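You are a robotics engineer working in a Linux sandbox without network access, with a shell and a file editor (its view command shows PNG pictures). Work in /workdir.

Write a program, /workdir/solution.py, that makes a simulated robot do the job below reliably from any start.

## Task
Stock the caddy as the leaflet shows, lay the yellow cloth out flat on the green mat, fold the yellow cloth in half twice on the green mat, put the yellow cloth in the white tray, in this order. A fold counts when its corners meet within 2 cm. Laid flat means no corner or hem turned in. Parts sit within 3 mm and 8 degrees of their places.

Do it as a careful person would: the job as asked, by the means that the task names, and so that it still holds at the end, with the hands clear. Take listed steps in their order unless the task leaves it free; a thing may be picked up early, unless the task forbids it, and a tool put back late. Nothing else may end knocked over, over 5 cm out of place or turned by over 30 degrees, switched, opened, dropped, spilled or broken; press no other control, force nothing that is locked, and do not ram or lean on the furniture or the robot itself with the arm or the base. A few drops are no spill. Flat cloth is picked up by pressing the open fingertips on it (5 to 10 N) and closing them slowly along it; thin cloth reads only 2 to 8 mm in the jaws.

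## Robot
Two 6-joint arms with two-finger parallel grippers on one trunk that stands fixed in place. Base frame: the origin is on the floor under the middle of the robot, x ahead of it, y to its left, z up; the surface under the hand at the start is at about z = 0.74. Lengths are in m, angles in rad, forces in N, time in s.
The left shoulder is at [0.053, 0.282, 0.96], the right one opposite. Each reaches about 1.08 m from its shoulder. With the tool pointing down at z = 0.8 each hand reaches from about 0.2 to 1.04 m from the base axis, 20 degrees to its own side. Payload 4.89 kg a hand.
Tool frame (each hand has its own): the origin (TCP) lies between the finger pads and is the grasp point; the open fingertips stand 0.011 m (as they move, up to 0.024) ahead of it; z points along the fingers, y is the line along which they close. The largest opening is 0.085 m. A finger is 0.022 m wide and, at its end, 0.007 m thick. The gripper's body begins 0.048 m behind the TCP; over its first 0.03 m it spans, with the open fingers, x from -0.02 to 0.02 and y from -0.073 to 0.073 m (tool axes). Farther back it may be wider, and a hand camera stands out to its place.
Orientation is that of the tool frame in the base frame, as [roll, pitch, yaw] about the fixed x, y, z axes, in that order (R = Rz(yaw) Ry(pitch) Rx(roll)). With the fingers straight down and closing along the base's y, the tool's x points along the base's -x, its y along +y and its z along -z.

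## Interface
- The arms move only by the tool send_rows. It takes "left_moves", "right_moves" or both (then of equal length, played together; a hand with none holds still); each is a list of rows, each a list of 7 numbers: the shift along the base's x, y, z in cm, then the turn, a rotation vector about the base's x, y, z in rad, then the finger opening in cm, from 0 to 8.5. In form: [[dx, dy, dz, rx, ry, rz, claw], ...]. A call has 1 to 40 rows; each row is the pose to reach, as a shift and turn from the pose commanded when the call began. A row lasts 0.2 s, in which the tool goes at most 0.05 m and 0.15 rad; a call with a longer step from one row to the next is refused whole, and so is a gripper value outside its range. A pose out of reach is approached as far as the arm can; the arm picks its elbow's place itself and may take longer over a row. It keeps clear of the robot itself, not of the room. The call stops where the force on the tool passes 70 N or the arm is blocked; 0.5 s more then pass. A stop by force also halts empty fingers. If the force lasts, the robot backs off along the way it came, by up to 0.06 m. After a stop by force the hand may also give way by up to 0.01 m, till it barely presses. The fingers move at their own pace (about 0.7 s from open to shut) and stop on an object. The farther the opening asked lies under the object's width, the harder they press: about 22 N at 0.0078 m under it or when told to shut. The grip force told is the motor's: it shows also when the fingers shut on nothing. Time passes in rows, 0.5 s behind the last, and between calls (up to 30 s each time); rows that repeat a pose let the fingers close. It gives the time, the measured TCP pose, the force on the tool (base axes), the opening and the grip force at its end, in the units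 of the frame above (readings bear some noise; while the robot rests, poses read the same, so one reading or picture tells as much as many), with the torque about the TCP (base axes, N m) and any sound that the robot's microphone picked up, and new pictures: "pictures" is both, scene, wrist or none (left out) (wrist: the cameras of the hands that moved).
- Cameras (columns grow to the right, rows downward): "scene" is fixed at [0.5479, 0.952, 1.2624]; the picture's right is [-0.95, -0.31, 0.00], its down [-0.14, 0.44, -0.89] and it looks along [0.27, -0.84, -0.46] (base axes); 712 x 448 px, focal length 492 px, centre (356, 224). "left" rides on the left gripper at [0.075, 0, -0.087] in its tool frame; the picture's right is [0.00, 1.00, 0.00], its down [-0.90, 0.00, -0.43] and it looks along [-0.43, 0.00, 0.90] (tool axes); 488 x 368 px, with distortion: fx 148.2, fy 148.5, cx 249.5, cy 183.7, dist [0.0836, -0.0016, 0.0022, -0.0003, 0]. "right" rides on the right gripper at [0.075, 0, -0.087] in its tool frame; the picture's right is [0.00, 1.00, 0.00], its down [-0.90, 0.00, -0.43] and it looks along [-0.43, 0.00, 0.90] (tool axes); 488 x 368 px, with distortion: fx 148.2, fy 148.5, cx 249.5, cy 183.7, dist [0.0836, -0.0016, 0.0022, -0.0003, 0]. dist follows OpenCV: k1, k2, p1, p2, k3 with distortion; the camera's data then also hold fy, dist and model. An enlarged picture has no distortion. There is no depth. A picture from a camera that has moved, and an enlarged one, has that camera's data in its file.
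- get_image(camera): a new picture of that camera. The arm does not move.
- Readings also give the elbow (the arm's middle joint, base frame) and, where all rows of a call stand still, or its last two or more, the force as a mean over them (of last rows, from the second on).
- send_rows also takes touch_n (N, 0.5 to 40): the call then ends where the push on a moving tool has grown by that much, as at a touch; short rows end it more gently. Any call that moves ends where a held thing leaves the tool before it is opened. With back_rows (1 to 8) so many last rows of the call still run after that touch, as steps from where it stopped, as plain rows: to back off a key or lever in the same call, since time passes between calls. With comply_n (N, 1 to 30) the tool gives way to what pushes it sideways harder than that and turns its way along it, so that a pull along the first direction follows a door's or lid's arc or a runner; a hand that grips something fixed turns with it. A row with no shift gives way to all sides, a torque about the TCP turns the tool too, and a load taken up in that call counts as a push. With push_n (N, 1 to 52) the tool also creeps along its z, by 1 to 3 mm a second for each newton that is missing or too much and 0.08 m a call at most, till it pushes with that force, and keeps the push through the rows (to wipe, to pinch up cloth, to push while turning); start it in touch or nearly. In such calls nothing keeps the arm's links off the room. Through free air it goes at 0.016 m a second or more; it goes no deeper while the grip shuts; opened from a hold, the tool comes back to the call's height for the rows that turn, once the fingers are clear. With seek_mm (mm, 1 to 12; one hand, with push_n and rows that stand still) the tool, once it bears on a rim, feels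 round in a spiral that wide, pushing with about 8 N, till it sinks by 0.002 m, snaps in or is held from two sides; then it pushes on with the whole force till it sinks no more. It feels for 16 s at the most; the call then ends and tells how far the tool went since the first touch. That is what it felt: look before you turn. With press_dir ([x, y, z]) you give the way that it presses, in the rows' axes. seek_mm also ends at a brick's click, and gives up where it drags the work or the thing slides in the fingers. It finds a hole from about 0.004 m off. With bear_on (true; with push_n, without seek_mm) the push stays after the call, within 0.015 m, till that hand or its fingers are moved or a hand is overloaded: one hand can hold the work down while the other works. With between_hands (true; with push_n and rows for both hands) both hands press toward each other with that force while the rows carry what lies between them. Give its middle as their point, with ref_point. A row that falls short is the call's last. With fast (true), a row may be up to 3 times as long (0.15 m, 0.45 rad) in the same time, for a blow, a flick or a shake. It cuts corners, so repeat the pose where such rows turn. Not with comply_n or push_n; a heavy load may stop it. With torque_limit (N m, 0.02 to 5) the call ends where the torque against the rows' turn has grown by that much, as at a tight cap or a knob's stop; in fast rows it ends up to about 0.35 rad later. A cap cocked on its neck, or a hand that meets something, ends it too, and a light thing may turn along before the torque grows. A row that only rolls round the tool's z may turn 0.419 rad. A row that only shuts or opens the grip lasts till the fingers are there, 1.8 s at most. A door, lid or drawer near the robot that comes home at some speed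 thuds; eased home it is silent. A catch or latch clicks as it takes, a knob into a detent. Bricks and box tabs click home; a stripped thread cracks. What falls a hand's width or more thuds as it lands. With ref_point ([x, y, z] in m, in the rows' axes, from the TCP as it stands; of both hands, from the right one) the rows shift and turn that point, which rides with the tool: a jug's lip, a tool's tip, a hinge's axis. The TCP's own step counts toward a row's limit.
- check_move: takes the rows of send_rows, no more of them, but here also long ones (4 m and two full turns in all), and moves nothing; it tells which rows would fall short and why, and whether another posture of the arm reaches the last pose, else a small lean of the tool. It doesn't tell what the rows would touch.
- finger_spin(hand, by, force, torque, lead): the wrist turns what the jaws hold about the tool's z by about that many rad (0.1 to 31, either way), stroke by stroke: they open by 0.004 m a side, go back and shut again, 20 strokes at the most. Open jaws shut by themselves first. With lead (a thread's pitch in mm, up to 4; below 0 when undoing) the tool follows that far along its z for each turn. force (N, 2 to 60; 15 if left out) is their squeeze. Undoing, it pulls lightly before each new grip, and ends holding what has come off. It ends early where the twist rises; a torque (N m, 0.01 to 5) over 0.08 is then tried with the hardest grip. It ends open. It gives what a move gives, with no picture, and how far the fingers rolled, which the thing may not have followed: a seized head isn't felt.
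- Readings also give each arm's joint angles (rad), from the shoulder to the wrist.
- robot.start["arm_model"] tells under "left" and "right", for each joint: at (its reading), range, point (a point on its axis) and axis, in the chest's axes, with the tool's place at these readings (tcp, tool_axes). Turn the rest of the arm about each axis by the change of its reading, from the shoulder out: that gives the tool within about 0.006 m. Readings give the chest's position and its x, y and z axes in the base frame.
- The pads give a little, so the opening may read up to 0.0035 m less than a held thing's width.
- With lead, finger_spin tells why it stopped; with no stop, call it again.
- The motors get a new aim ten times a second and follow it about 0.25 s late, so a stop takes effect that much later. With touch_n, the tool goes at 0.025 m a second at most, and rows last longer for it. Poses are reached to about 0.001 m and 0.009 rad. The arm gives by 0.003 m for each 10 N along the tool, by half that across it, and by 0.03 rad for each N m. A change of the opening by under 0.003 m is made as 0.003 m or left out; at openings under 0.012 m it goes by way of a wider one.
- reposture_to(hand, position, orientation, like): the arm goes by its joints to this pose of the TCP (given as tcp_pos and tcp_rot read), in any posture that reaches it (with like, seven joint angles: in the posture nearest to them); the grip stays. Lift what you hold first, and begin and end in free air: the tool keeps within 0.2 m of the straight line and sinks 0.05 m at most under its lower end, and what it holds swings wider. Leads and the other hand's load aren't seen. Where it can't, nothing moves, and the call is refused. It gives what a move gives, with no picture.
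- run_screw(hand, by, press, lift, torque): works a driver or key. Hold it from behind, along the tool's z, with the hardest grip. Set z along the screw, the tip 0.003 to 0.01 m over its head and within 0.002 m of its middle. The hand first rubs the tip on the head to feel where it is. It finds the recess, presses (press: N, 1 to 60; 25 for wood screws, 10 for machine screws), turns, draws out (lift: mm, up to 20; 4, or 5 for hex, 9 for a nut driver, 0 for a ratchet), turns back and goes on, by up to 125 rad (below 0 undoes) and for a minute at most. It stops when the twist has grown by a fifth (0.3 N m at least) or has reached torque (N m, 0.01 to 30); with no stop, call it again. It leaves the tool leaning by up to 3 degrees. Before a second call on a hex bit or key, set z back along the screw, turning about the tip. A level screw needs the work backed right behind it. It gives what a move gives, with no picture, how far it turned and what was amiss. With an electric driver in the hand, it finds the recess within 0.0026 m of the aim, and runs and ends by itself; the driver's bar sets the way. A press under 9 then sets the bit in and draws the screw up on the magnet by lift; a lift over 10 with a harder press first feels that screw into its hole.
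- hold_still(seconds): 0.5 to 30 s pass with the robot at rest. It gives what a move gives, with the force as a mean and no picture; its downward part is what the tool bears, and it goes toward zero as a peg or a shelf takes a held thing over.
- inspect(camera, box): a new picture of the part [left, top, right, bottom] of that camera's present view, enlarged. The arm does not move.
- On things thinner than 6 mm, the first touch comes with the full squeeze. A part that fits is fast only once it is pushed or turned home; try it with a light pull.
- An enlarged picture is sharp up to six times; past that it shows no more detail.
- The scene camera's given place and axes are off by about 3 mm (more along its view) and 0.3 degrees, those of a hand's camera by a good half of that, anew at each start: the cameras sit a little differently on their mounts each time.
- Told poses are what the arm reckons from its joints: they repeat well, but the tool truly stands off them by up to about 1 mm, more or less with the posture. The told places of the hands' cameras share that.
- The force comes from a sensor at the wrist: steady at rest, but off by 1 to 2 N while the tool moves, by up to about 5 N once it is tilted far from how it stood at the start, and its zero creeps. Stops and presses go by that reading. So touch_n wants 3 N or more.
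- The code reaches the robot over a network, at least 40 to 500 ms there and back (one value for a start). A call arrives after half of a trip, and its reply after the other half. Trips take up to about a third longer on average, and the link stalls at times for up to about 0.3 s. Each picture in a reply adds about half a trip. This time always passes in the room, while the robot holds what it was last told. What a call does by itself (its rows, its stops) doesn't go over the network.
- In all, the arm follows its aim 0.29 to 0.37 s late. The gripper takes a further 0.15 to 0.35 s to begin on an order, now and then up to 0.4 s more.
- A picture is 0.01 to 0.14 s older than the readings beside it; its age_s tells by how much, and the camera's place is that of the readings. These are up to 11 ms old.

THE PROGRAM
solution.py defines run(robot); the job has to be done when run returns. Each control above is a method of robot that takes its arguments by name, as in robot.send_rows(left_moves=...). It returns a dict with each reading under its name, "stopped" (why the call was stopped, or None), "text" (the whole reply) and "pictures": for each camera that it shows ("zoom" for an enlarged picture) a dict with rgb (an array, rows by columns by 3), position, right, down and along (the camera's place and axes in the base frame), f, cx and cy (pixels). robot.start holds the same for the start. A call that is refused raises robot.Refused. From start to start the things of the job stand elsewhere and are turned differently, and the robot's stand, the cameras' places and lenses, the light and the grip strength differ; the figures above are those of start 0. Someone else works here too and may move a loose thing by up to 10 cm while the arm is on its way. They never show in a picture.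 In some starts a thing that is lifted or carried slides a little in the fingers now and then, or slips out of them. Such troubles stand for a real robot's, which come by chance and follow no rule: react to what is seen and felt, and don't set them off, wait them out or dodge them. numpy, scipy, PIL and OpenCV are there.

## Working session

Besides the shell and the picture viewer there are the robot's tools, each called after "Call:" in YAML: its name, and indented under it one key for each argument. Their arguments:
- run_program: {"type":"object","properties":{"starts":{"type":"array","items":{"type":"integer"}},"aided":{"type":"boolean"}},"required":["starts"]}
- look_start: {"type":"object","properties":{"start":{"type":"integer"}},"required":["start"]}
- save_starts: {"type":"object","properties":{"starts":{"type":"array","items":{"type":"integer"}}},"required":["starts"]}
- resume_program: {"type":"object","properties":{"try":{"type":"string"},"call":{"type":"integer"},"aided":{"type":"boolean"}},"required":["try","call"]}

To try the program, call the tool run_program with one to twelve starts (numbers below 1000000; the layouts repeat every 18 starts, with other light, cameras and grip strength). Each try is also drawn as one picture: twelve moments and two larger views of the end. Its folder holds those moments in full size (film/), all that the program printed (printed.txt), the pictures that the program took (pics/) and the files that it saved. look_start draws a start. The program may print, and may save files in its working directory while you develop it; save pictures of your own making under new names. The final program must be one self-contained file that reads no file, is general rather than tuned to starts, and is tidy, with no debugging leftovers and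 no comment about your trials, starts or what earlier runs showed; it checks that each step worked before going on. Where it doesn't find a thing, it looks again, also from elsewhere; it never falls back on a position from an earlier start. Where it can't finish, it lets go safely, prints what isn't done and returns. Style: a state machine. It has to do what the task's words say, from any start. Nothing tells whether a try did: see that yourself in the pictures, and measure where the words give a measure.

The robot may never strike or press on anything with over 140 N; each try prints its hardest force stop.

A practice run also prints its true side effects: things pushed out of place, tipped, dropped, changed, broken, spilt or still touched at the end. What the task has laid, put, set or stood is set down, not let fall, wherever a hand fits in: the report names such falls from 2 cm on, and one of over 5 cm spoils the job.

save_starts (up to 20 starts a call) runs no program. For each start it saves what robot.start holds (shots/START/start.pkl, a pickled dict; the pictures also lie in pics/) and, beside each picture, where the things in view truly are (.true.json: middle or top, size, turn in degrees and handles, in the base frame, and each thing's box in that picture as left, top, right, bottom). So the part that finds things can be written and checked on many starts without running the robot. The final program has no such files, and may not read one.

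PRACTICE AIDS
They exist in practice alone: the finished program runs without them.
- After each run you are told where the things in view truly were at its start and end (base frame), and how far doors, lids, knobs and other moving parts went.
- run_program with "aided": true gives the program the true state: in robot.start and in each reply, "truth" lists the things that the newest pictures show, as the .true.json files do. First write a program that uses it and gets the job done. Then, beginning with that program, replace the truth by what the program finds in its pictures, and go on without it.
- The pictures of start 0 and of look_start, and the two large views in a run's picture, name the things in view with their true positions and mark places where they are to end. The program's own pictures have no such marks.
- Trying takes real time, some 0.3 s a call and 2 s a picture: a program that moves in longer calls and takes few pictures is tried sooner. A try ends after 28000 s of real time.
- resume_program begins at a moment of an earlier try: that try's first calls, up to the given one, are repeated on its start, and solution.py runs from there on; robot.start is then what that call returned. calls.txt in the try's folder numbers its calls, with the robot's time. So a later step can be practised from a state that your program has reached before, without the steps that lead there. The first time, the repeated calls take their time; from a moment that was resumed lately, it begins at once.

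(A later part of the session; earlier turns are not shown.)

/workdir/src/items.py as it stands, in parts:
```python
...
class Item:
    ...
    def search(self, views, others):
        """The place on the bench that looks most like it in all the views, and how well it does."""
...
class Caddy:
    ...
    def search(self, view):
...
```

Call:
run_program:
  starts: [1,3,4,7,8,9,10,11,12,13,14,15]
  aided: true

```text
start 1: the program ran to its end; ended at 171 s after 111 calls; force stops 0; side effects: none; picture: runs/030_start1/film.png
truly, at the start (base frame, m): air blower middle [0.829, 0.534, 0.802], turned 78.0 degrees; acetone dropper middle [0.76, 0.582, 0.785], turned 126.0 degrees; alcohol dropper middle [0.748, 0.435, 0.785], turned -114.0 degrees; swab tube middle [0.816, 0.217, 0.787], turned 15.0 degrees; inspection loupe middle [0.782, 0.289, 0.763], turned -80.0 degrees; lens tissue pack middle [0.706, 0.213, 0.771], turned -151.0 degrees; finger cot tub middle [0.784, 0.362, 0.765], turned 28.0 degrees; lens brush middle [0.805, 0.416, 0.786], turned -81.0 degrees; yellow cloth middle [0.774, -0.375, 0.757], its own corners [[0.737, -0.29, 0.75], [0.803, -0.334, 0.741], [0.824, -0.336, 0.752], [0.682, -0.425, 0.741]], 24% lying open; white tray top [1.061, -0.327, 0.744], turned -83.0 degrees
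truly, at the end (base frame, m): air blower middle [0.971, 0.424, 0.81], turned 78.0 degrees; acetone dropper middle [0.971, 0.354, 0.793], turned 169.0 degrees; alcohol dropper middle [0.971, 0.297, 0.793], turned -113.0 degrees; swab tube middle [0.971, 0.243, 0.795], turned 58.0 degrees; inspection loupe middle [0.905, 0.431, 0.771], turned -76.0 degrees; lens tissue pack middle [0.807, 0.286, 0.771], turned -120.0 degrees; finger cot tub middle [0.784, 0.362, 0.765], turned 28.0 degrees; lens brush middle [0.805, 0.416, 0.786], turned -81.0 degrees; yellow cloth middle [0.774, -0.375, 0.757], its own corners [[0.737, -0.29, 0.75], [0.803, -0.334, 0.741], [0.824, -0.336, 0.752], [0.682, -0.425, 0.741]], 24% lying open; green mat top [0.87, -0.02, 0.742], turned -90.0 degrees; white tray top [1.061, -0.327, 0.744], turned -83.0 degrees; cleaning caddy middle [0.94, 0.34, 0.754], turned -90.0 degrees; leaflet middle [1.181, 0.361, 0.873], turned -85.0 degrees
truly, parts that move: brown mailer right inner wall turns from 90 (shut) to 0 (open) degrees: -0 at the start, -0 to -0 on the way, -0 at the end; brown mailer right wall top turns from 90 (shut) to 0 (open) degrees: -0 at the start, -0 to -0 on the way, -0 at the end; brown mailer right back ear turns from 90 (shut) to 0 (open) degrees: 0 at the start, 0 to 0 on the way, 0 at the end; brown mailer right outer wall turns from 90 (shut) to 0 (open) degrees: -0 at the start, -0 to -0 on the way, -0 at the end; brown mailer right front ear turns from 90 (shut) to 0 (open) degrees: -0 at the start, -0 to -0 on the way, -0 at the end
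FAIL put stopped in row 8 (left hand): the held thing left the tool; the commanded pose is now the measured one

start 3: the program ran to its end; ended at 248 s after 149 calls; force stops 0; side effects: none; picture: runs/030_start3/film.png
truly, at the start (base frame, m): air blower middle [0.745, 0.204, 0.802], turned 85.0 degrees; acetone dropper middle [0.623, 0.156, 0.785], turned 19.0 degrees; alcohol dropper middle [0.877, 0.483, 0.785], turned -155.0 degrees; swab tube middle [0.637, 0.403, 0.787], turned 43.0 degrees; inspection loupe middle [0.798, 0.128, 0.764], turned 34.0 degrees; lens tissue pack middle [0.653, 0.484, 0.771], turned -76.0 degrees; finger cot tub middle [0.77, 0.273, 0.765], turned 15.0 degrees; lens brush middle [0.636, 0.274, 0.786], turned -95.0 degrees; yellow cloth middle [0.739, -0.445, 0.758], its own corners [[0.695, -0.36, 0.744], [0.763, -0.383, 0.742], [0.787, -0.411, 0.759], [0.634, -0.516, 0.741]], 30% lying open; green mat top [0.82, -0.07, 0.742], turned -90.0 degrees; white tray top [1.005, -0.379, 0.744], turned -88.0 degrees
truly, at the end (base frame, m): air blower middle [0.922, 0.376, 0.81], turned 84.0 degrees; acetone dropper middle [0.921, 0.305, 0.793], turned 19.0 degrees; alcohol dropper middle [0.921, 0.249, 0.793], turned -155.0 degrees; swab tube middle [0.921, 0.194, 0.795], turned 77.0 degrees; inspection loupe middle [0.855, 0.383, 0.771], turned 33.0 degrees; lens tissue pack middle [0.856, 0.308, 0.779], turned -90.0 degrees; finger cot tub middle [0.856, 0.238, 0.773], turned 84.0 degrees; lens brush middle [0.856, 0.189, 0.794], turned -44.0 degrees; yellow cloth middle [0.739, -0.445, 0.758], its own corners [[0.695, -0.36, 0.744], [0.763, -0.383, 0.742], [0.787, -0.411, 0.759], [0.634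, -0.516, 0.741]], 30% lying open; green mat top [0.82, -0.07, 0.742], turned -90.0 degrees; white tray top [1.005, -0.379, 0.744], turned -88.0 degrees; cleaning caddy middle [0.89, 0.29, 0.754], turned -90.0 degrees; leaflet middle [1.163, 0.256, 0.873], turned -88.0 degrees
truly, parts that move: brown mailer right inner wall turns from 90 (shut) to 0 (open) degrees: -0 at the start, -0 to -0 on the way, -0 at the end; brown mailer right wall top turns from 90 (shut) to 0 (open) degrees: -0 at the start, -0 to -0 on the way, -0 at the end; brown mailer right lid wing turns from 90 (shut) to 0 (open) degrees: 0 at the start, 0 to 0 on the way, 0 at the end; brown mailer right back ear turns from 90 (shut) to 0 (open) degrees: 0 at the start, 0 to 0 on the way, 0 at the end
time 247.5

start 4: the program ran to its end; ended at 229 s after 149 calls; force stops 0; side effects: none; picture: runs/030_start4/film.png
truly, at the start (base frame, m): air blower middle [0.719, 0.278, 0.802], turned -97.0 degrees; acetone dropper middle [0.621, 0.379, 0.785], turned -100.0 degrees; alcohol dropper middle [0.65, 0.483, 0.785], turned 34.0 degrees; swab tube middle [0.785, 0.213, 0.787], turned 52.0 degrees; inspection loupe middle [0.705, 0.195, 0.763], turned -122.0 degrees; lens tissue pack middle [0.751, 0.44, 0.771], turned -11.0 degrees; finger cot tub middle [0.765, 0.13, 0.765], turned -42.0 degrees; lens brush middle [0.629, 0.302, 0.786], turned -92.0 degrees; yellow cloth middle [0.708, -0.403, 0.758], its own corners [[0.668, -0.313, 0.741], [0.75, -0.349, 0.743], [0.763, -0.375, 0.75], [0.599, -0.436, 0.741]], 27% lying open; green mat top [0.82, -0.07, 0.742], turned -90.0 degrees; white tray top [1.015, -0.374, 0.744], turned -79.0 degrees
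truly, at the end (base frame, m): air blower middle [0.921, 0.375, 0.81], turned -97.0 degrees; acetone dropper middle [0.922, 0.306, 0.793], turned -100.0 degrees; alcohol dropper middle [0.921, 0.249, 0.793], turned 34.0 degrees; swab tube middle [0.921, 0.195, 0.795], turned 52.0 degrees; inspection loupe middle [0.855, 0.382, 0.771], turned -122.0 degrees; lens tissue pack middle [0.857, 0.309, 0.779], turned -90.0 degrees; finger cot tub middle [0.856, 0.238, 0.773], turned 26.0 degrees; lens brush middle [0.856, 0.19, 0.794], turned -41.0 degrees; yellow cloth middle [0.708, -0.403, 0.758], its own corners [[0.668, -0.313, 0.741], [0.75, -0.349, 0.743], [0.763, -0.375, 0.75], [0.599, -0.436, 0.741]], 27% lying open; green mat top [0.82, -0.07, 0.742], turned -90.0 degrees; white tray top [1.015, -0.374, 0.744], turned -79.0 degrees; cleaning caddy middle [0.89, 0.29, 0.754], turned -90.0 degrees; leaflet middle [1.179, 0.116, 0.873], turned -89.0 degrees
truly, parts that move: brown mailer right inner wall turns from 90 (shut) to 0 (open) degrees: -0 at the start, -0 to -0 on the way, -0 at the end; brown mailer right wall top turns from 90 (shut) to 0 (open) degrees: -0 at the start, -0 to -0 on the way, -0 at the end; brown mailer right outer wall turns from 90 (shut) to 0 (open) degrees: -0 at the start, -0 to -0 on the way, -0 at the end
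time 228.6

start 7: the program ran to its end; ended at 249 s after 150 calls; force stops 0; side effects: none; picture: runs/030_start7/film.png
truly, at the start (base frame, m): air blower middle [0.815, 0.31, 0.802], turned -40.0 degrees; acetone dropper middle [0.798, 0.562, 0.785], turned 101.0 degrees; alcohol dropper middle [0.81, 0.221, 0.785], turned -75.0 degrees; swab tube middle [0.708, 0.237, 0.787], turned 93.0 degrees; inspection loupe middle [0.735, 0.331, 0.763], turned 83.0 degrees; lens tissue pack middle [0.808, 0.402, 0.771], turned 130.0 degrees; finger cot tub middle [0.704, 0.493, 0.765], turned 166.0 degrees; lens brush middle [0.803, 0.462, 0.786], turned -96.0 degrees; yellow cloth middle [0.773, -0.378, 0.759], its own corners [[0.745, -0.283, 0.741], [0.819, -0.326, 0.743], [0.809, -0.346, 0.771], [0.672, -0.433, 0.741]], 25% lying open; green mat top [0.87, -0.02, 0.742], turned -90.0 degrees; white tray top [1.007, -0.346, 0.744], turned -83.0 degrees; cleaning caddy middle [0.94, 0.34, 0.754], turned -90.0 degrees
truly, at the end (base frame, m): air blower middle [0.971, 0.425, 0.81], turned -40.0 degrees; acetone dropper middle [0.971, 0.354, 0.793], turned 143.0 degrees; alcohol dropper middle [0.971, 0.298, 0.793], turned -32.0 degrees; swab tube middle [0.972, 0.244, 0.795], turned 95.0 degrees; inspection loupe middle [0.906, 0.431, 0.771], turned 82.0 degrees; lens tissue pack middle [0.906, 0.358, 0.779], turned 90.0 degrees; finger cot tub middle [0.905, 0.287, 0.773], turned -125.0 degrees; lens brush middle [0.906, 0.24, 0.794], turned -44.0 degrees; yellow cloth middle [0.773, -0.378, 0.759], its own corners [[0.745, -0.283, 0.741], [0.819, -0.326, 0.743], [0.809, -0.346, 0.771], [0.672, -0.433, 0.741]], 25% lying open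; green mat top [0.87, -0.02, 0.742], turned -90.0 degrees; white tray top [1.007, -0.346, 0.744], turned -83.0 degrees; cleaning caddy middle [0.94, 0.34, 0.754], turned -90.0 degrees; leaflet middle [1.18, 0.224, 0.873], turned -88.0 degrees
truly, parts that move: brown mailer right inner wall turns from 90 (shut) to 0 (open) degrees: -0 at the start, -0 to -0 on the way, -0 at the end; brown mailer right lid wing turns from 90 (shut) to 0 (open) degrees: 0 at the start, 0 to 0 on the way, 0 at the end
time 248.4

start 8: the program ran to its end; ended at 270 s after 164 calls; force stops 0; side effects: none; picture: runs/030_start8/film.png
truly, at the start (base frame, m): air blower middle [0.771, 0.219, 0.802], turned -117.0 degrees; acetone dropper middle [0.771, 0.43, 0.785], turned -159.0 degrees; alcohol dropper middle [0.758, 0.141, 0.785], turned -93.0 degrees; swab tube middle [0.733, 0.493, 0.787], turned -97.0 degrees; inspection loupe middle [0.654, 0.203, 0.763], turned -70.0 degrees; lens tissue pack middle [0.618, 0.311, 0.771], turned 104.0 degrees; finger cot tub middle [0.683, 0.374, 0.765], turned -55.0 degrees; lens brush middle [0.764, 0.288, 0.786], turned -69.0 degrees; yellow cloth middle [0.733, -0.369, 0.759], its own corners [[0.694, -0.279, 0.741], [0.772, -0.318, 0.742], [0.783, -0.343, 0.754], [0.63, -0.43, 0.741]], 28% lying open; green mat top [0.82, -0.07, 0.742], turned -90.0 degrees; white tray top [0.958, -0.396, 0.744], turned -89.0 degrees
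truly, at the end (base frame, m): air blower middle [0.918, 0.379, 0.81], turned -117.0 degrees; acetone dropper middle [0.919, 0.308, 0.793], turned -160.0 degrees; alcohol dropper middle [0.92, 0.252, 0.793], turned -93.0 degrees; swab tube middle [0.92, 0.197, 0.795], turned -96.0 degrees; inspection loupe middle [0.853, 0.385, 0.771], turned -70.0 degrees; lens tissue pack middle [0.854, 0.31, 0.779], turned 90.0 degrees; finger cot tub middle [0.854, 0.24, 0.773], turned 14.0 degrees; lens brush middle [0.853, 0.191, 0.794], turned -17.0 degrees; yellow cloth middle [0.733, -0.369, 0.759], its own corners [[0.694, -0.279, 0.741], [0.772, -0.318, 0.742], [0.783, -0.343, 0.754], [0.63, -0.43, 0.741]], 28% lying open; green mat top [0.82, -0.07, 0.742], turned -90.0 degrees; white tray top [0.958, -0.396, 0.744], turned -89.0 degrees; cleaning caddy middle [0.887, 0.293, 0.754], turned -90.0 degrees; leaflet middle [1.123, 0.267, 0.873], turned -87.0 degrees
truly, parts that move: brown mailer right inner wall turns from 90 (shut) to 0 (open) degrees: -0 at the start, -0 to -0 on the way, -0 at the end; brown mailer right wall top turns from 90 (shut) to 0 (open) degrees: -0 at the start, -0 to -0 on the way, -0 at the end; brown mailer right lid wing turns from 90 (shut) to 0 (open) degrees: 0 at the start, 0 to 0 on the way, 0 at the end
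FAIL take the finger cot tub has moved
time 269.6

start 9: the program ran to its end; ended at 251 s after 150 calls; force stops 0; side effects: none; picture: runs/030_start9/film.png
truly, at the start (base frame, m): air blower middle [0.709, 0.272, 0.802], turned 57.0 degrees; acetone dropper middle [0.805, 0.45, 0.785], turned -109.0 degrees; alcohol dropper middle [0.752, 0.354, 0.785], turned 64.0 degrees; swab tube middle [0.7, 0.594, 0.787], turned 168.0 degrees; inspection loupe middle [0.832, 0.269, 0.763], turned 149.0 degrees; lens tissue pack middle [0.827, 0.598, 0.771], turned 101.0 degrees; finger cot tub middle [0.727, 0.415, 0.765], turned 109.0 degrees; lens brush middle [0.819, 0.521, 0.786], turned -87.0 degrees; yellow cloth middle [0.787, -0.271, 0.758], its own corners [[0.751, -0.176, 0.741], [0.821, -0.203, 0.743], [0.835, -0.226, 0.755], [0.692, -0.365, 0.741]], 26% lying open; green mat top [0.87, 0.03, 0.742], turned -90.0 degrees; white tray top [1.056, -0.307, 0.744], turned -88.0 degrees
truly, at the end (base frame, m): air blower middle [0.971, 0.473, 0.81], turned 57.0 degrees; acetone dropper middle [0.97, 0.404, 0.793], turned -66.0 degrees; alcohol dropper middle [0.969, 0.347, 0.793], turned 107.0 degrees; swab tube middle [0.97, 0.293, 0.795], turned -150.0 degrees; inspection loupe middle [0.906, 0.482, 0.771], turned 148.0 degrees; lens tissue pack middle [0.905, 0.409, 0.779], turned 89.0 degrees; finger cot tub middle [0.904, 0.338, 0.773], turned 178.0 degrees; lens brush middle [0.903, 0.29, 0.794], turned -37.0 degrees; yellow cloth middle [0.787, -0.271, 0.758], its own corners [[0.751, -0.176, 0.741], [0.821, -0.203, 0.743], [0.835, -0.226, 0.755], [0.692, -0.365, 0.741]], 26% lying open; green mat top [0.87, 0.03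, 0.742], turned -90.0 degrees; white tray top [1.056, -0.307, 0.744], turned -88.0 degrees; cleaning caddy middle [0.938, 0.39, 0.754], turned -91.0 degrees; leaflet middle [1.203, 0.294, 0.873], turned -91.0 degrees
truly, parts that move: brown mailer right inner wall turns from 90 (shut) to 0 (open) degrees: -0 at the start, -0 to -0 on the way, -0 at the end; brown mailer right lid wing turns from 90 (shut) to 0 (open) degrees: 0 at the start, 0 to 0 on the way, 0 at the end
time 250.6

start 10: the program ran to its end; ended at 231 s after 149 calls; force stops 0; side effects: none; picture: runs/030_start10/film.png
truly, at the start (base frame, m): air blower middle [0.734, 0.259, 0.802], turned 102.0 degrees; acetone dropper middle [0.725, 0.153, 0.785], turned 93.0 degrees; alcohol dropper middle [0.834, 0.199, 0.785], turned -170.0 degrees; swab tube middle [0.687, 0.407, 0.787], turned 177.0 degrees; inspection loupe middle [0.82, 0.273, 0.763], turned -50.0 degrees; lens tissue pack middle [0.787, 0.384, 0.771], turned 70.0 degrees; finger cot tub middle [0.778, 0.156, 0.765], turned -6.0 degrees; lens brush middle [0.678, 0.325, 0.786], turned -95.0 degrees; yellow cloth middle [0.754, -0.436, 0.761], its own corners [[0.717, -0.351, 0.748], [0.794, -0.381, 0.741], [0.807, -0.393, 0.754], [0.671, -0.487, 0.741]], 24% lying open; green mat top [0.87, -0.07, 0.742], turned -90.0 degrees; white tray top [0.981, -0.402, 0.744], turned -92.0 degrees; white tray middle [0.981, -0.402, 0.752], turned -92.0 degrees
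truly, at the end (base frame, m): air blower middle [0.972, 0.376, 0.81], turned 102.0 degrees; acetone dropper middle [0.971, 0.304, 0.793], turned 118.0 degrees; alcohol dropper middle [0.971, 0.249, 0.793], turned -127.0 degrees; swab tube middle [0.971, 0.194, 0.795], turned -148.0 degrees; inspection loupe middle [0.905, 0.382, 0.771], turned -49.0 degrees; lens tissue pack middle [0.906, 0.309, 0.779], turned 90.0 degrees; finger cot tub middle [0.905, 0.238, 0.773], turned 62.0 degrees; lens brush middle [0.906, 0.191, 0.794], turned -43.0 degrees; yellow cloth middle [0.754, -0.436, 0.761], its own corners [[0.717, -0.351, 0.748], [0.794, -0.381, 0.741], [0.807, -0.393, 0.754], [0.671, -0.487, 0.741]], 24% lying open; green mat top [0.87, -0.07, 0.742], turned -90.0 degrees; white tray top [0.981, -0.402, 0.744], turned -92.0 degrees; cleaning caddy middle [0.94, 0.29, 0.754], turned -90.0 degrees; leaflet middle [1.193, 0.171, 0.873], turned -85.0 degrees; white tray middle [0.981, -0.402, 0.752], turned -92.0 degrees
truly, parts that move: brown mailer right inner wall turns from 90 (shut) to 0 (open) degrees: -0 at the start, -0 to -0 on the way, -0 at the end; brown mailer right wall top turns from 90 (shut) to 0 (open) degrees: -0 at the start, -0 to -0 on the way, -0 at the end; brown mailer right outer wall turns from 90 (shut) to 0 (open) degrees: -0 at the start, -0 to -0 on the way, -0 at the end
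time 231.2

start 11: the program ran to its end; ended at 262 s after 150 calls; force stops 0; side effects: none; picture: runs/030_start11/film.png
truly, at the start (base frame, m): air blower middle [0.764, 0.437, 0.802], turned 108.0 degrees; acetone dropper middle [0.629, 0.471, 0.785], turned 69.0 degrees; alcohol dropper middle [0.787, 0.182, 0.785], turned 60.0 degrees; swab tube middle [0.779, 0.236, 0.787], turned -88.0 degrees; inspection loupe middle [0.695, 0.23, 0.763], turned -20.0 degrees; lens tissue pack middle [0.693, 0.56, 0.771], turned 158.0 degrees; finger cot tub middle [0.676, 0.358, 0.765], turned 23.0 degrees; lens brush middle [0.747, 0.302, 0.786], turned -121.0 degrees; yellow cloth middle [0.703, -0.34, 0.759], its own corners [[0.666, -0.254, 0.741], [0.743, -0.28, 0.744], [0.758, -0.297, 0.752], [0.592, -0.385, 0.741]], 25% lying open; green mat top [0.82, -0.02, 0.742], turned -90.0 degrees; white tray top [0.976, -0.361, 0.744], turned -105.0 degrees
truly, at the end (base frame, m): air blower middle [0.922, 0.426, 0.81], turned 109.0 degrees; acetone dropper middle [0.922, 0.356, 0.793], turned 70.0 degrees; alcohol dropper middle [0.921, 0.299, 0.793], turned 61.0 degrees; swab tube middle [0.921, 0.244, 0.795], turned -88.0 degrees; inspection loupe middle [0.856, 0.432, 0.771], turned -19.0 degrees; lens tissue pack middle [0.856, 0.359, 0.779], turned 90.0 degrees; finger cot tub middle [0.857, 0.287, 0.773], turned 92.0 degrees; lens brush middle [0.856, 0.24, 0.794], turned -70.0 degrees; yellow cloth middle [0.703, -0.34, 0.759], its own corners [[0.666, -0.254, 0.741], [0.743, -0.28, 0.744], [0.758, -0.297, 0.752], [0.592, -0.385, 0.741]], 25% lying open; green mat top [0.82, -0.02, 0.742], turned -90.0 degrees; white tray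 top [0.976, -0.361, 0.744], turned -105.0 degrees; cleaning caddy middle [0.89, 0.34, 0.754], turned -90.0 degrees; leaflet middle [1.154, 0.196, 0.873], turned -94.0 degrees
truly, parts that move: brown mailer right inner wall turns from 90 (shut) to 0 (open) degrees: -0 at the start, -0 to -0 on the way, -0 at the end; brown mailer right wall top turns from 90 (shut) to 0 (open) degrees: -0 at the start, -0 to -0 on the way, -0 at the end; brown mailer right back ear turns from 90 (shut) to 0 (open) degrees: 0 at the start, 0 to 0 on the way, 0 at the end; brown mailer right outer wall turns from 90 (shut) to 0 (open) degrees: -0 at the start, -0 to -0 on the way, -0 at the end
time 261.6

start 12: the program ran to its end; ended at 295 s after 151 calls; force stops 0; side effects: none; picture: runs/030_start12/film.png
truly, at the start (base frame, m): air blower middle [0.679, 0.272, 0.802], turned 70.0 degrees; acetone dropper middle [0.778, 0.231, 0.785], turned -68.0 degrees; alcohol dropper middle [0.637, 0.196, 0.785], turned -85.0 degrees; swab tube middle [0.749, 0.386, 0.787], turned 45.0 degrees; inspection loupe middle [0.746, 0.445, 0.763], turned -90.0 degrees; lens tissue pack middle [0.773, 0.527, 0.771], turned -158.0 degrees; finger cot tub middle [0.688, 0.181, 0.765], turned 7.0 degrees; lens brush middle [0.686, 0.385, 0.786], turned -54.0 degrees; yellow cloth middle [0.72, -0.392, 0.758], its own corners [[0.67, -0.303, 0.747], [0.749, -0.299, 0.741], [0.777, -0.355, 0.747], [0.67, -0.495, 0.741]], 28% lying open; green mat top [0.82, -0.02, 0.742], turned -90.0 degrees; white tray top [0.992, -0.363, 0.744], turned -79.0 degrees
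truly, at the end (base frame, m): air blower middle [0.922, 0.426, 0.81], turned 70.0 degrees; acetone dropper middle [0.921, 0.355, 0.793], turned -68.0 degrees; alcohol dropper middle [0.921, 0.298, 0.793], turned -87.0 degrees; swab tube middle [0.921, 0.245, 0.795], turned 45.0 degrees; inspection loupe middle [0.856, 0.432, 0.771], turned -96.0 degrees; lens tissue pack middle [0.855, 0.358, 0.779], turned -90.0 degrees; finger cot tub middle [0.855, 0.288, 0.773], turned 76.0 degrees; lens brush middle [0.856, 0.24, 0.794], turned -3.0 degrees; yellow cloth middle [0.72, -0.392, 0.758], its own corners [[0.67, -0.303, 0.747], [0.749, -0.299, 0.741], [0.777, -0.355, 0.747], [0.67, -0.495, 0.741]], 28% lying open; green mat top [0.82, -0.02, 0.742], turned -90.0 degrees; white tray top [0.992, -0.363, 0.744], turned -79.0 degrees; cleaning caddy middle [0.89, 0.34, 0.754], turned -90.0 degrees; leaflet middle [1.158, 0.293, 0.873], turned -84.0 degrees
truly, parts that move: brown mailer right inner wall turns from 90 (shut) to 0 (open) degrees: -0 at the start, -0 to -0 on the way, -0 at the end; brown mailer right wall top turns from 90 (shut) to 0 (open) degrees: -0 at the start, -0 to -0 on the way, -0 at the end; brown mailer right outer wall turns from 90 (shut) to 0 (open) degrees: -0 at the start, -0 to -0 on the way, -0 at the end
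time 294.2

start 13: the program ran to its end; ended at 47 s after 25 calls; force stops 0; side effects: none; picture: runs/030_start13/film.png
truly, at the start (base frame, m): air blower middle [0.806, 0.394, 0.802], turned -130.0 degrees; acetone dropper middle [0.722, 0.611, 0.785], turned -41.0 degrees; alcohol dropper middle [0.688, 0.271, 0.785], turned -43.0 degrees; swab tube middle [0.787, 0.563, 0.787], turned -155.0 degrees; inspection loupe middle [0.791, 0.263, 0.763], turned -55.0 degrees; lens tissue pack middle [0.879, 0.571, 0.771], turned 177.0 degrees; finger cot tub middle [0.716, 0.395, 0.765], turned -154.0 degrees; lens brush middle [0.817, 0.481, 0.786], turned -117.0 degrees; yellow cloth middle [0.781, -0.27, 0.76], its own corners [[0.754, -0.182, 0.741], [0.827, -0.222, 0.742], [0.833, -0.233, 0.752], [0.67, -0.313, 0.741]], 24% lying open; green mat top [0.87, 0.03, 0.742], turned -90.0 degrees; white tray top [1.002, -0.316, 0.744], turned -107.0 degrees
truly, at the end (base frame, m): air blower middle [0.837, 0.294, 0.767], turned -119.0 degrees; acetone dropper middle [0.722, 0.611, 0.785], turned -41.0 degrees; alcohol dropper middle [0.688, 0.271, 0.785], turned -43.0 degrees; swab tube middle [0.787, 0.563, 0.787], turned -155.0 degrees; inspection loupe middle [0.791, 0.263, 0.763], turned -55.0 degrees; lens tissue pack middle [0.879, 0.571, 0.771], turned 177.0 degrees; finger cot tub middle [0.716, 0.395, 0.765], turned -154.0 degrees; lens brush middle [0.817, 0.481, 0.786], turned -117.0 degrees; yellow cloth middle [0.781, -0.27, 0.76], its own corners [[0.754, -0.182, 0.741], [0.827, -0.222, 0.742], [0.833, -0.233, 0.752], [0.67, -0.313, 0.741]], 24% lying open; green mat top [0.87, 0.03, 0.742], turned -90.0 degrees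; white tray top [1.002, -0.316, 0.744], turned -107.0 degrees; cleaning caddy middle [0.94, 0.39, 0.754], turned -90.0 degrees; leaflet middle [1.208, 0.31, 0.873], turned -94.0 degrees; filter case middle [0.805, 0.815, 0.748], turned -96.0 degrees
FAIL put stopped in row 4 (left hand): the held thing left the tool; the commanded pose is now the measured one

start 14: the program ran to its end; ended at 239 s after 149 calls; force stops 0; side effects: none; picture: runs/030_start14/film.png
truly, at the start (base frame, m): air blower middle [0.647, 0.483, 0.802], turned -121.0 degrees; acetone dropper middle [0.803, 0.476, 0.785], turned 111.0 degrees; alcohol dropper middle [0.703, 0.154, 0.785], turned 174.0 degrees; swab tube middle [0.786, 0.225, 0.787], turned -109.0 degrees; inspection loupe middle [0.64, 0.284, 0.763], turned -9.0 degrees; lens tissue pack middle [0.684, 0.221, 0.771], turned 13.0 degrees; finger cot tub middle [0.731, 0.372, 0.765], turned -57.0 degrees; lens brush middle [0.642, 0.35, 0.786], turned -96.0 degrees; yellow cloth middle [0.713, -0.432, 0.759], its own corners [[0.677, -0.341, 0.752], [0.752, -0.339, 0.741], [0.762, -0.392, 0.765], [0.614, -0.478, 0.741]], 28% lying open; green mat top [0.82, -0.07, 0.742], turned -90.0 degrees; white tray top [0.988, -0.386, 0.744], turned -69.0 degrees; white tray middle [0.988, -0.386, 0.752], turned -69.0 degrees
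truly, at the end (base frame, m): air blower middle [0.921, 0.376, 0.81], turned -121.0 degrees; acetone dropper middle [0.921, 0.305, 0.793], turned 111.0 degrees; alcohol dropper middle [0.921, 0.249, 0.793], turned 174.0 degrees; swab tube middle [0.921, 0.195, 0.795], turned -109.0 degrees; inspection loupe middle [0.855, 0.382, 0.771], turned -10.0 degrees; lens tissue pack middle [0.855, 0.309, 0.779], turned 90.0 degrees; finger cot tub middle [0.856, 0.239, 0.773], turned 12.0 degrees; lens brush middle [0.855, 0.19, 0.794], turned -44.0 degrees; yellow cloth middle [0.713, -0.432, 0.759], its own corners [[0.677, -0.341, 0.752], [0.752, -0.339, 0.741], [0.762, -0.392, 0.765], [0.614, -0.478, 0.741]], 28% lying open; green mat top [0.82, -0.07, 0.742], turned -90.0 degrees; white tray top [0.988, -0.386, 0.744], turned -69.0 degrees; cleaning caddy middle [0.89, 0.29, 0.754], turned -90.0 degrees; leaflet middle [1.131, 0.204, 0.873], turned -83.0 degrees; white tray middle [0.988, -0.386, 0.752], turned -69.0 degrees
truly, parts that move: brown mailer right inner wall turns from 90 (shut) to 0 (open) degrees: -0 at the start, -0 to -0 on the way, -0 at the end; brown mailer right wall top turns from 90 (shut) to 0 (open) degrees: -0 at the start, -0 to -0 on the way, -0 at the end; brown mailer right outer wall turns from 90 (shut) to 0 (open) degrees: -0 at the start, -0 to -0 on the way, -0 at the end; brown mailer right front ear turns from 90 (shut) to 0 (open) degrees: -0 at the start, -0 to -0 on the way, -0 at the end
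time 238.7

start 15: the program ran to its end; ended at 262 s after 166 calls; force stops 0; side effects: none; picture: runs/030_start15/film.png
truly, at the start (base frame, m): air blower middle [0.759, 0.368, 0.802], turned 1.0 degrees; acetone dropper middle [0.714, 0.24, 0.785], turned -163.0 degrees; alcohol dropper middle [0.642, 0.5, 0.785], turned -103.0 degrees; swab tube middle [0.651, 0.339, 0.787], turned 159.0 degrees; inspection loupe middle [0.78, 0.459, 0.763], turned -40.0 degrees; lens tissue pack middle [0.708, 0.457, 0.771], turned -65.0 degrees; finger cot tub middle [0.777, 0.255, 0.765], turned -57.0 degrees; lens brush middle [0.633, 0.414, 0.786], turned -116.0 degrees; yellow cloth middle [0.731, -0.31, 0.759], its own corners [[0.7, -0.223, 0.749], [0.776, -0.261, 0.741], [0.789, -0.271, 0.763], [0.63, -0.357, 0.741]], 27% lying open; green mat top [0.82, -0.02, 0.742], turned -90.0 degrees; white tray top [0.974, -0.36, 0.744], turned -95.0 degrees; cleaning caddy middle [0.89, 0.34, 0.754], turned -90.0 degrees; white tray middle [0.974, -0.36, 0.752], turned -95.0 degrees
truly, at the end (base frame, m): air blower middle [0.922, 0.425, 0.81], turned 1.0 degrees; acetone dropper middle [0.922, 0.356, 0.793], turned -162.0 degrees; alcohol dropper middle [0.922, 0.3, 0.793], turned -104.0 degrees; swab tube middle [0.922, 0.246, 0.795], turned 158.0 degrees; inspection loupe middle [0.856, 0.433, 0.771], turned -41.0 degrees; lens tissue pack middle [0.858, 0.359, 0.779], turned -90.0 degrees; finger cot tub middle [0.855, 0.287, 0.773], turned 10.0 degrees; lens brush middle [0.855, 0.241, 0.794], turned -64.0 degrees; yellow cloth middle [0.731, -0.31, 0.759], its own corners [[0.7, -0.223, 0.749], [0.776, -0.261, 0.741], [0.789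, -0.271, 0.763], [0.63, -0.357, 0.741]], 27% lying open; green mat top [0.82, -0.02, 0.742], turned -90.0 degrees; white tray top [0.974, -0.36, 0.744], turned -95.0 degrees; cleaning caddy middle [0.89, 0.341, 0.754], turned -90.0 degrees; leaflet middle [1.12, 0.2, 0.873], turned -81.0 degrees; white tray middle [0.974, -0.36, 0.752], turned -95.0 degrees
truly, parts that move: brown mailer right inner wall turns from 90 (shut) to 0 (open) degrees: -0 at the start, -0 to -0 on the way, -0 at the end; brown mailer right back ear turns from 90 (shut) to 0 (open) degrees: 0 at the start, 0 to 0 on the way, 0 at the end; brown mailer right lid wing turns from 90 (shut) to 0 (open) degrees: 0 at the start, 0 to 0 on the way, 0 at the end
FAIL take the finger cot tub has moved
time 261.9
```

```bash
cd /workdir; for s in 1 13; do tail -14 runs/030_start$s/log.txt | cut -c1-250; done; for s in 1 3 4 7 8 9 10 11 12 14 15; do echo -n "$s: "; grep -h -E "^DOWN|^SEEK" runs/030_start$s/log.txt | awk '{printf "%s%s ", ($1=="SEEK"?"S":""), $2}'; grep -h -E "STATE survey|FAIL" runs/030_start$s/log.txt | tail -n +2| cut -c1-50 | tr '\n' ';'; echo; done; grep -B6 FAIL runs/030_start{8,15}/log.txt | grep -E "PRE|TOP"; for s in 1 3 4 7 8 9 10 11 12 14 15; do grep -h HOVER runs/030_start$s/log.txt | python3 -c "
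import sys,re
o=[]
for l in sys.stdin:
    m=re.search(r'(\{.*\}) \[(.*)\]',l); t=eval(m[1]); p=[float(x) for x in m[2].split()]
    o.append('(%.0f %.0f z%.0f t%d)'%((t['centre'][0]-p[0])*1e3,(t['centre'][1]-p[1])*1e3,(t['foot_top_z'][0]-.78)*1e3,t['tilt']))
print($s,*o)"; done
```

```text
PRE 0.9749 [-0.11    0.0602  0.    ]
  #104 t=163.1 l:[0.7055, 0.2127, 0.7982] F[-0.8, -0.6, 0.5] w0.0344 g0.0
  #105 t=164.8 l:[0.7055, 0.2126, 0.7982] F[-0.6, -0.4, 0.7] w0.0196 g34.2
GRIP 0.0196
STATE put lens tissue pack 164.8
  #106 t=166.6 l:[0.7057, 0.2126, 0.9395] F[0.1, -0.2, -0.5] w0.0196 g33.8
  #107 t=168.7 l:[0.8516, 0.3181, 0.9395] F[-1.0, -0.5, 0.2] w0.007 g0.1 heard: thud stopped in row 8 (left hand): the held thing left the tool; the commanded pose is now the measured one
FAIL put stopped in row 8 (left hand): the held thing left the tool; the commanded pose is now the measured one
  #108 zoom left fail
  #109 zoom scene failscene
TRUTH {'name': 'lens tissue pack', 'centre': [0.807, 0.286, 0.771], 'size': [0.07, 0.02, 0.062], 'yaw': -120.0, 'tilt': 0, 'foot_top_z': [0.74, 0.802]}
  #110 t=170.9 l:[0.8518, 0.3182, 0.9394] F[-0.8, -0.7, -0.5] w0.007 g0.0
  #111 zoom left fail
TRUTH {'name': 'lens tissue pack', 'centre': [0.807, 0.286, 0.771], 'size': [0.07, 0.02, 0.062], 'yaw': -120.0, 'tilt': 0, 'foot_top_z': [0.74, 0.802]}
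PRE 0.9551 [ 0.3903 -0.1199  0.    ]
  #18 t=37.5 l:[0.8008, 0.3941, 0.8004] F[-1.8, -0.3, -0.3] w0.066 g0.2
  #19 t=40.2 l:[0.8003, 0.3942, 0.8016] F[-1.6, -0.4, 2.2] w0.0449 g15.4
GRIP 0.0449
STATE put air blower 40.2
  #20 t=42.1 l:[0.8007, 0.3951, 0.9433] F[-1.6, -1.0, -1.2] w0.0449 g14.7
  #21 t=43.7 l:[0.9045, 0.4449, 0.9423] F[-2.2, -0.5, -0.1] w0.04 g0.0 heard: thud stopped in row 4 (left hand): the held thing left the tool; the commanded pose is now the measured one
FAIL put stopped in row 4 (left hand): the held thing left the tool; the commanded pose is now the measured one
  #22 zoom left fail
  #23 zoom scene failscene
TRUTH {'name': 'air blower', 'centre': [0.838, 0.299, 0.768], 'size': [0.052, 0.052, 0.125], 'yaw': -127.0, 'tilt': 81, 'foot_top_z': [0.726, 0.81]}
  #24 t=46.8 l:[0.9044, 0.4448, 0.9419] F[-1.4, -0.7, -0.5] w0.04 g0.0
  #25 zoom left fail
TRUTH {'name': 'air blower', 'centre': [0.837, 0.294, 0.767], 'size': [0.052, 0.052, 0.125], 'yaw': -119.0, 'tilt': 81, 'foot_top_z': [0.723, 0.811]}
1: 0.7491 0.7478 0.7682 S0.7482 0.7476 0.7495 FAIL put stopped in row 8 (left hand): the held th;
3: 0.7498 0.7483 0.7482 0.7485 0.7489 0.749 0.7487 0.7476 
4: 0.749 0.7481 0.748 0.7478 0.7477 0.748 0.7484 0.7479 
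7: 0.7493 0.7483 0.7481 0.7679 S0.748 0.7482 0.7476 0.7486 0.7476 
8: 0.7485 0.7476 0.7486 0.7477 0.748 0.767 S0.748 0.7482 0.7482 FAIL take the finger cot tub has moved;STATE survey finger cot tub 207.7;
9: 0.7492 0.7483 0.7476 0.7478 0.7484 0.7484 0.767 S0.7481 0.7478 
10: 0.7486 0.7476 0.7486 0.7483 0.7489 0.7481 0.7484 0.7503 
11: 0.7496 0.7679 S0.7482 0.7488 0.7479 0.7491 0.7483 0.7486 0.7481 
12: 0.7483 0.7674 S0.7475 0.7509 0.7683 S0.7485 0.7485 0.7481 0.7486 0.7485 
14: 0.7489 0.7484 0.7478 0.7476 0.7479 0.7481 0.7485 0.7477 
15: 0.7489 0.7681 S0.7482 0.7492 0.7487 0.7486 0.748 0.768 S0.7481 0.7684 S0.7488 FAIL take the finger cot tub has moved;STATE survey finger cot tub 190.4;
runs/030_start8/log.txt-PRE 0.9741 [ 52.8116 -11.169    0.    ]
runs/030_start15/log.txt-PRE 1.0 [-65.    14.75   0.  ]
1 (0 1 z-1 t1) (0 -1 z0 t0) (-1 0 z-1 t0) (-0 0 z0 t0) (-0 -1 z-1 t0)
3 (1 -0 z-2 t1) (-1 1 z-1 t0) (-2 1 z-1 t0) (0 1 z-1 t0) (-1 -1 z-2 t3) (1 0 z0 t0) (-1 -0 z-1 t0) (-1 -1 z0 t0)
4 (-0 -1 z-1 t1) (-1 -1 z0 t0) (-1 -1 z1 t0) (-1 1 z1 t0) (-2 -1 z0 t0) (0 0 z0 t0) (-2 -2 z0 t1) (-2 -2 z1 t0)
7 (1 -0 z-2 t0) (-1 -0 z0 t0) (-0 -0 z0 t0) (-1 1 z-1 t0) (1 -0 z0 t0) (0 0 z0 t0) (0 -0 z0 t0) (-0 -2 z0 t0)
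8 (-2 -1 z-1 t1) (-0 1 z0 t0) (-1 1 z0 t0) (-0 0 z0 t0) (-1 -1 z0 t1) (-0 -1 z-1 t1) (-1 -1 z0 t1) (-1 -1 z-1 t0)
9 (-1 0 z-1 t1) (-1 -1 z-1 t0) (-1 -1 z0 t1) (0 -1 z0 t0) (-1 1 z-1 t0) (0 1 z-1 t0) (-1 -2 z0 t0) (-0 1 z-1 t1)
10 (0 1 z-1 t1) (-0 1 z0 t0) (1 1 z0 t0) (0 1 z1 t1) (-0 1 z-2 t0) (0 1 z0 t0) (0 1 z0 t0) (1 2 z-2 t0)
11 (0 -1 z-2 t1) (-1 0 z0 t0) (-2 1 z-1 t0) (-2 1 z0 t0) (-1 0 z0 t0) (-0 1 z0 t1) (-0 0 z-1 t0) (-0 0 z0 t0)
12 (1 1 z-1 t0) (0 0 z0 t0) (-0 1 z-3 t0) (-1 -0 z0 t0) (1 0 z-1 t1) (-1 1 z-1 t1) (-0 0 z0 t0) (1 0 z-1 t0)
14 (0 -0 z-1 t1) (0 0 z-1 t0) (-0 0 z0 t0) (-1 -0 z0 t0) (-0 -1 z-1 t0) (-0 0 z-1 t0) (1 0 z-1 t0) (-1 -1 z0 t0)
15 (-0 -1 z-1 t0) (-2 3 z-1 t0) (-1 1 z-1 t0) (-2 1 z0 t0) (-2 -1 z0 t0) (0 1 z-1 t1) (-1 -3 z-1 t0) (-2 -3 z0 t0)
```

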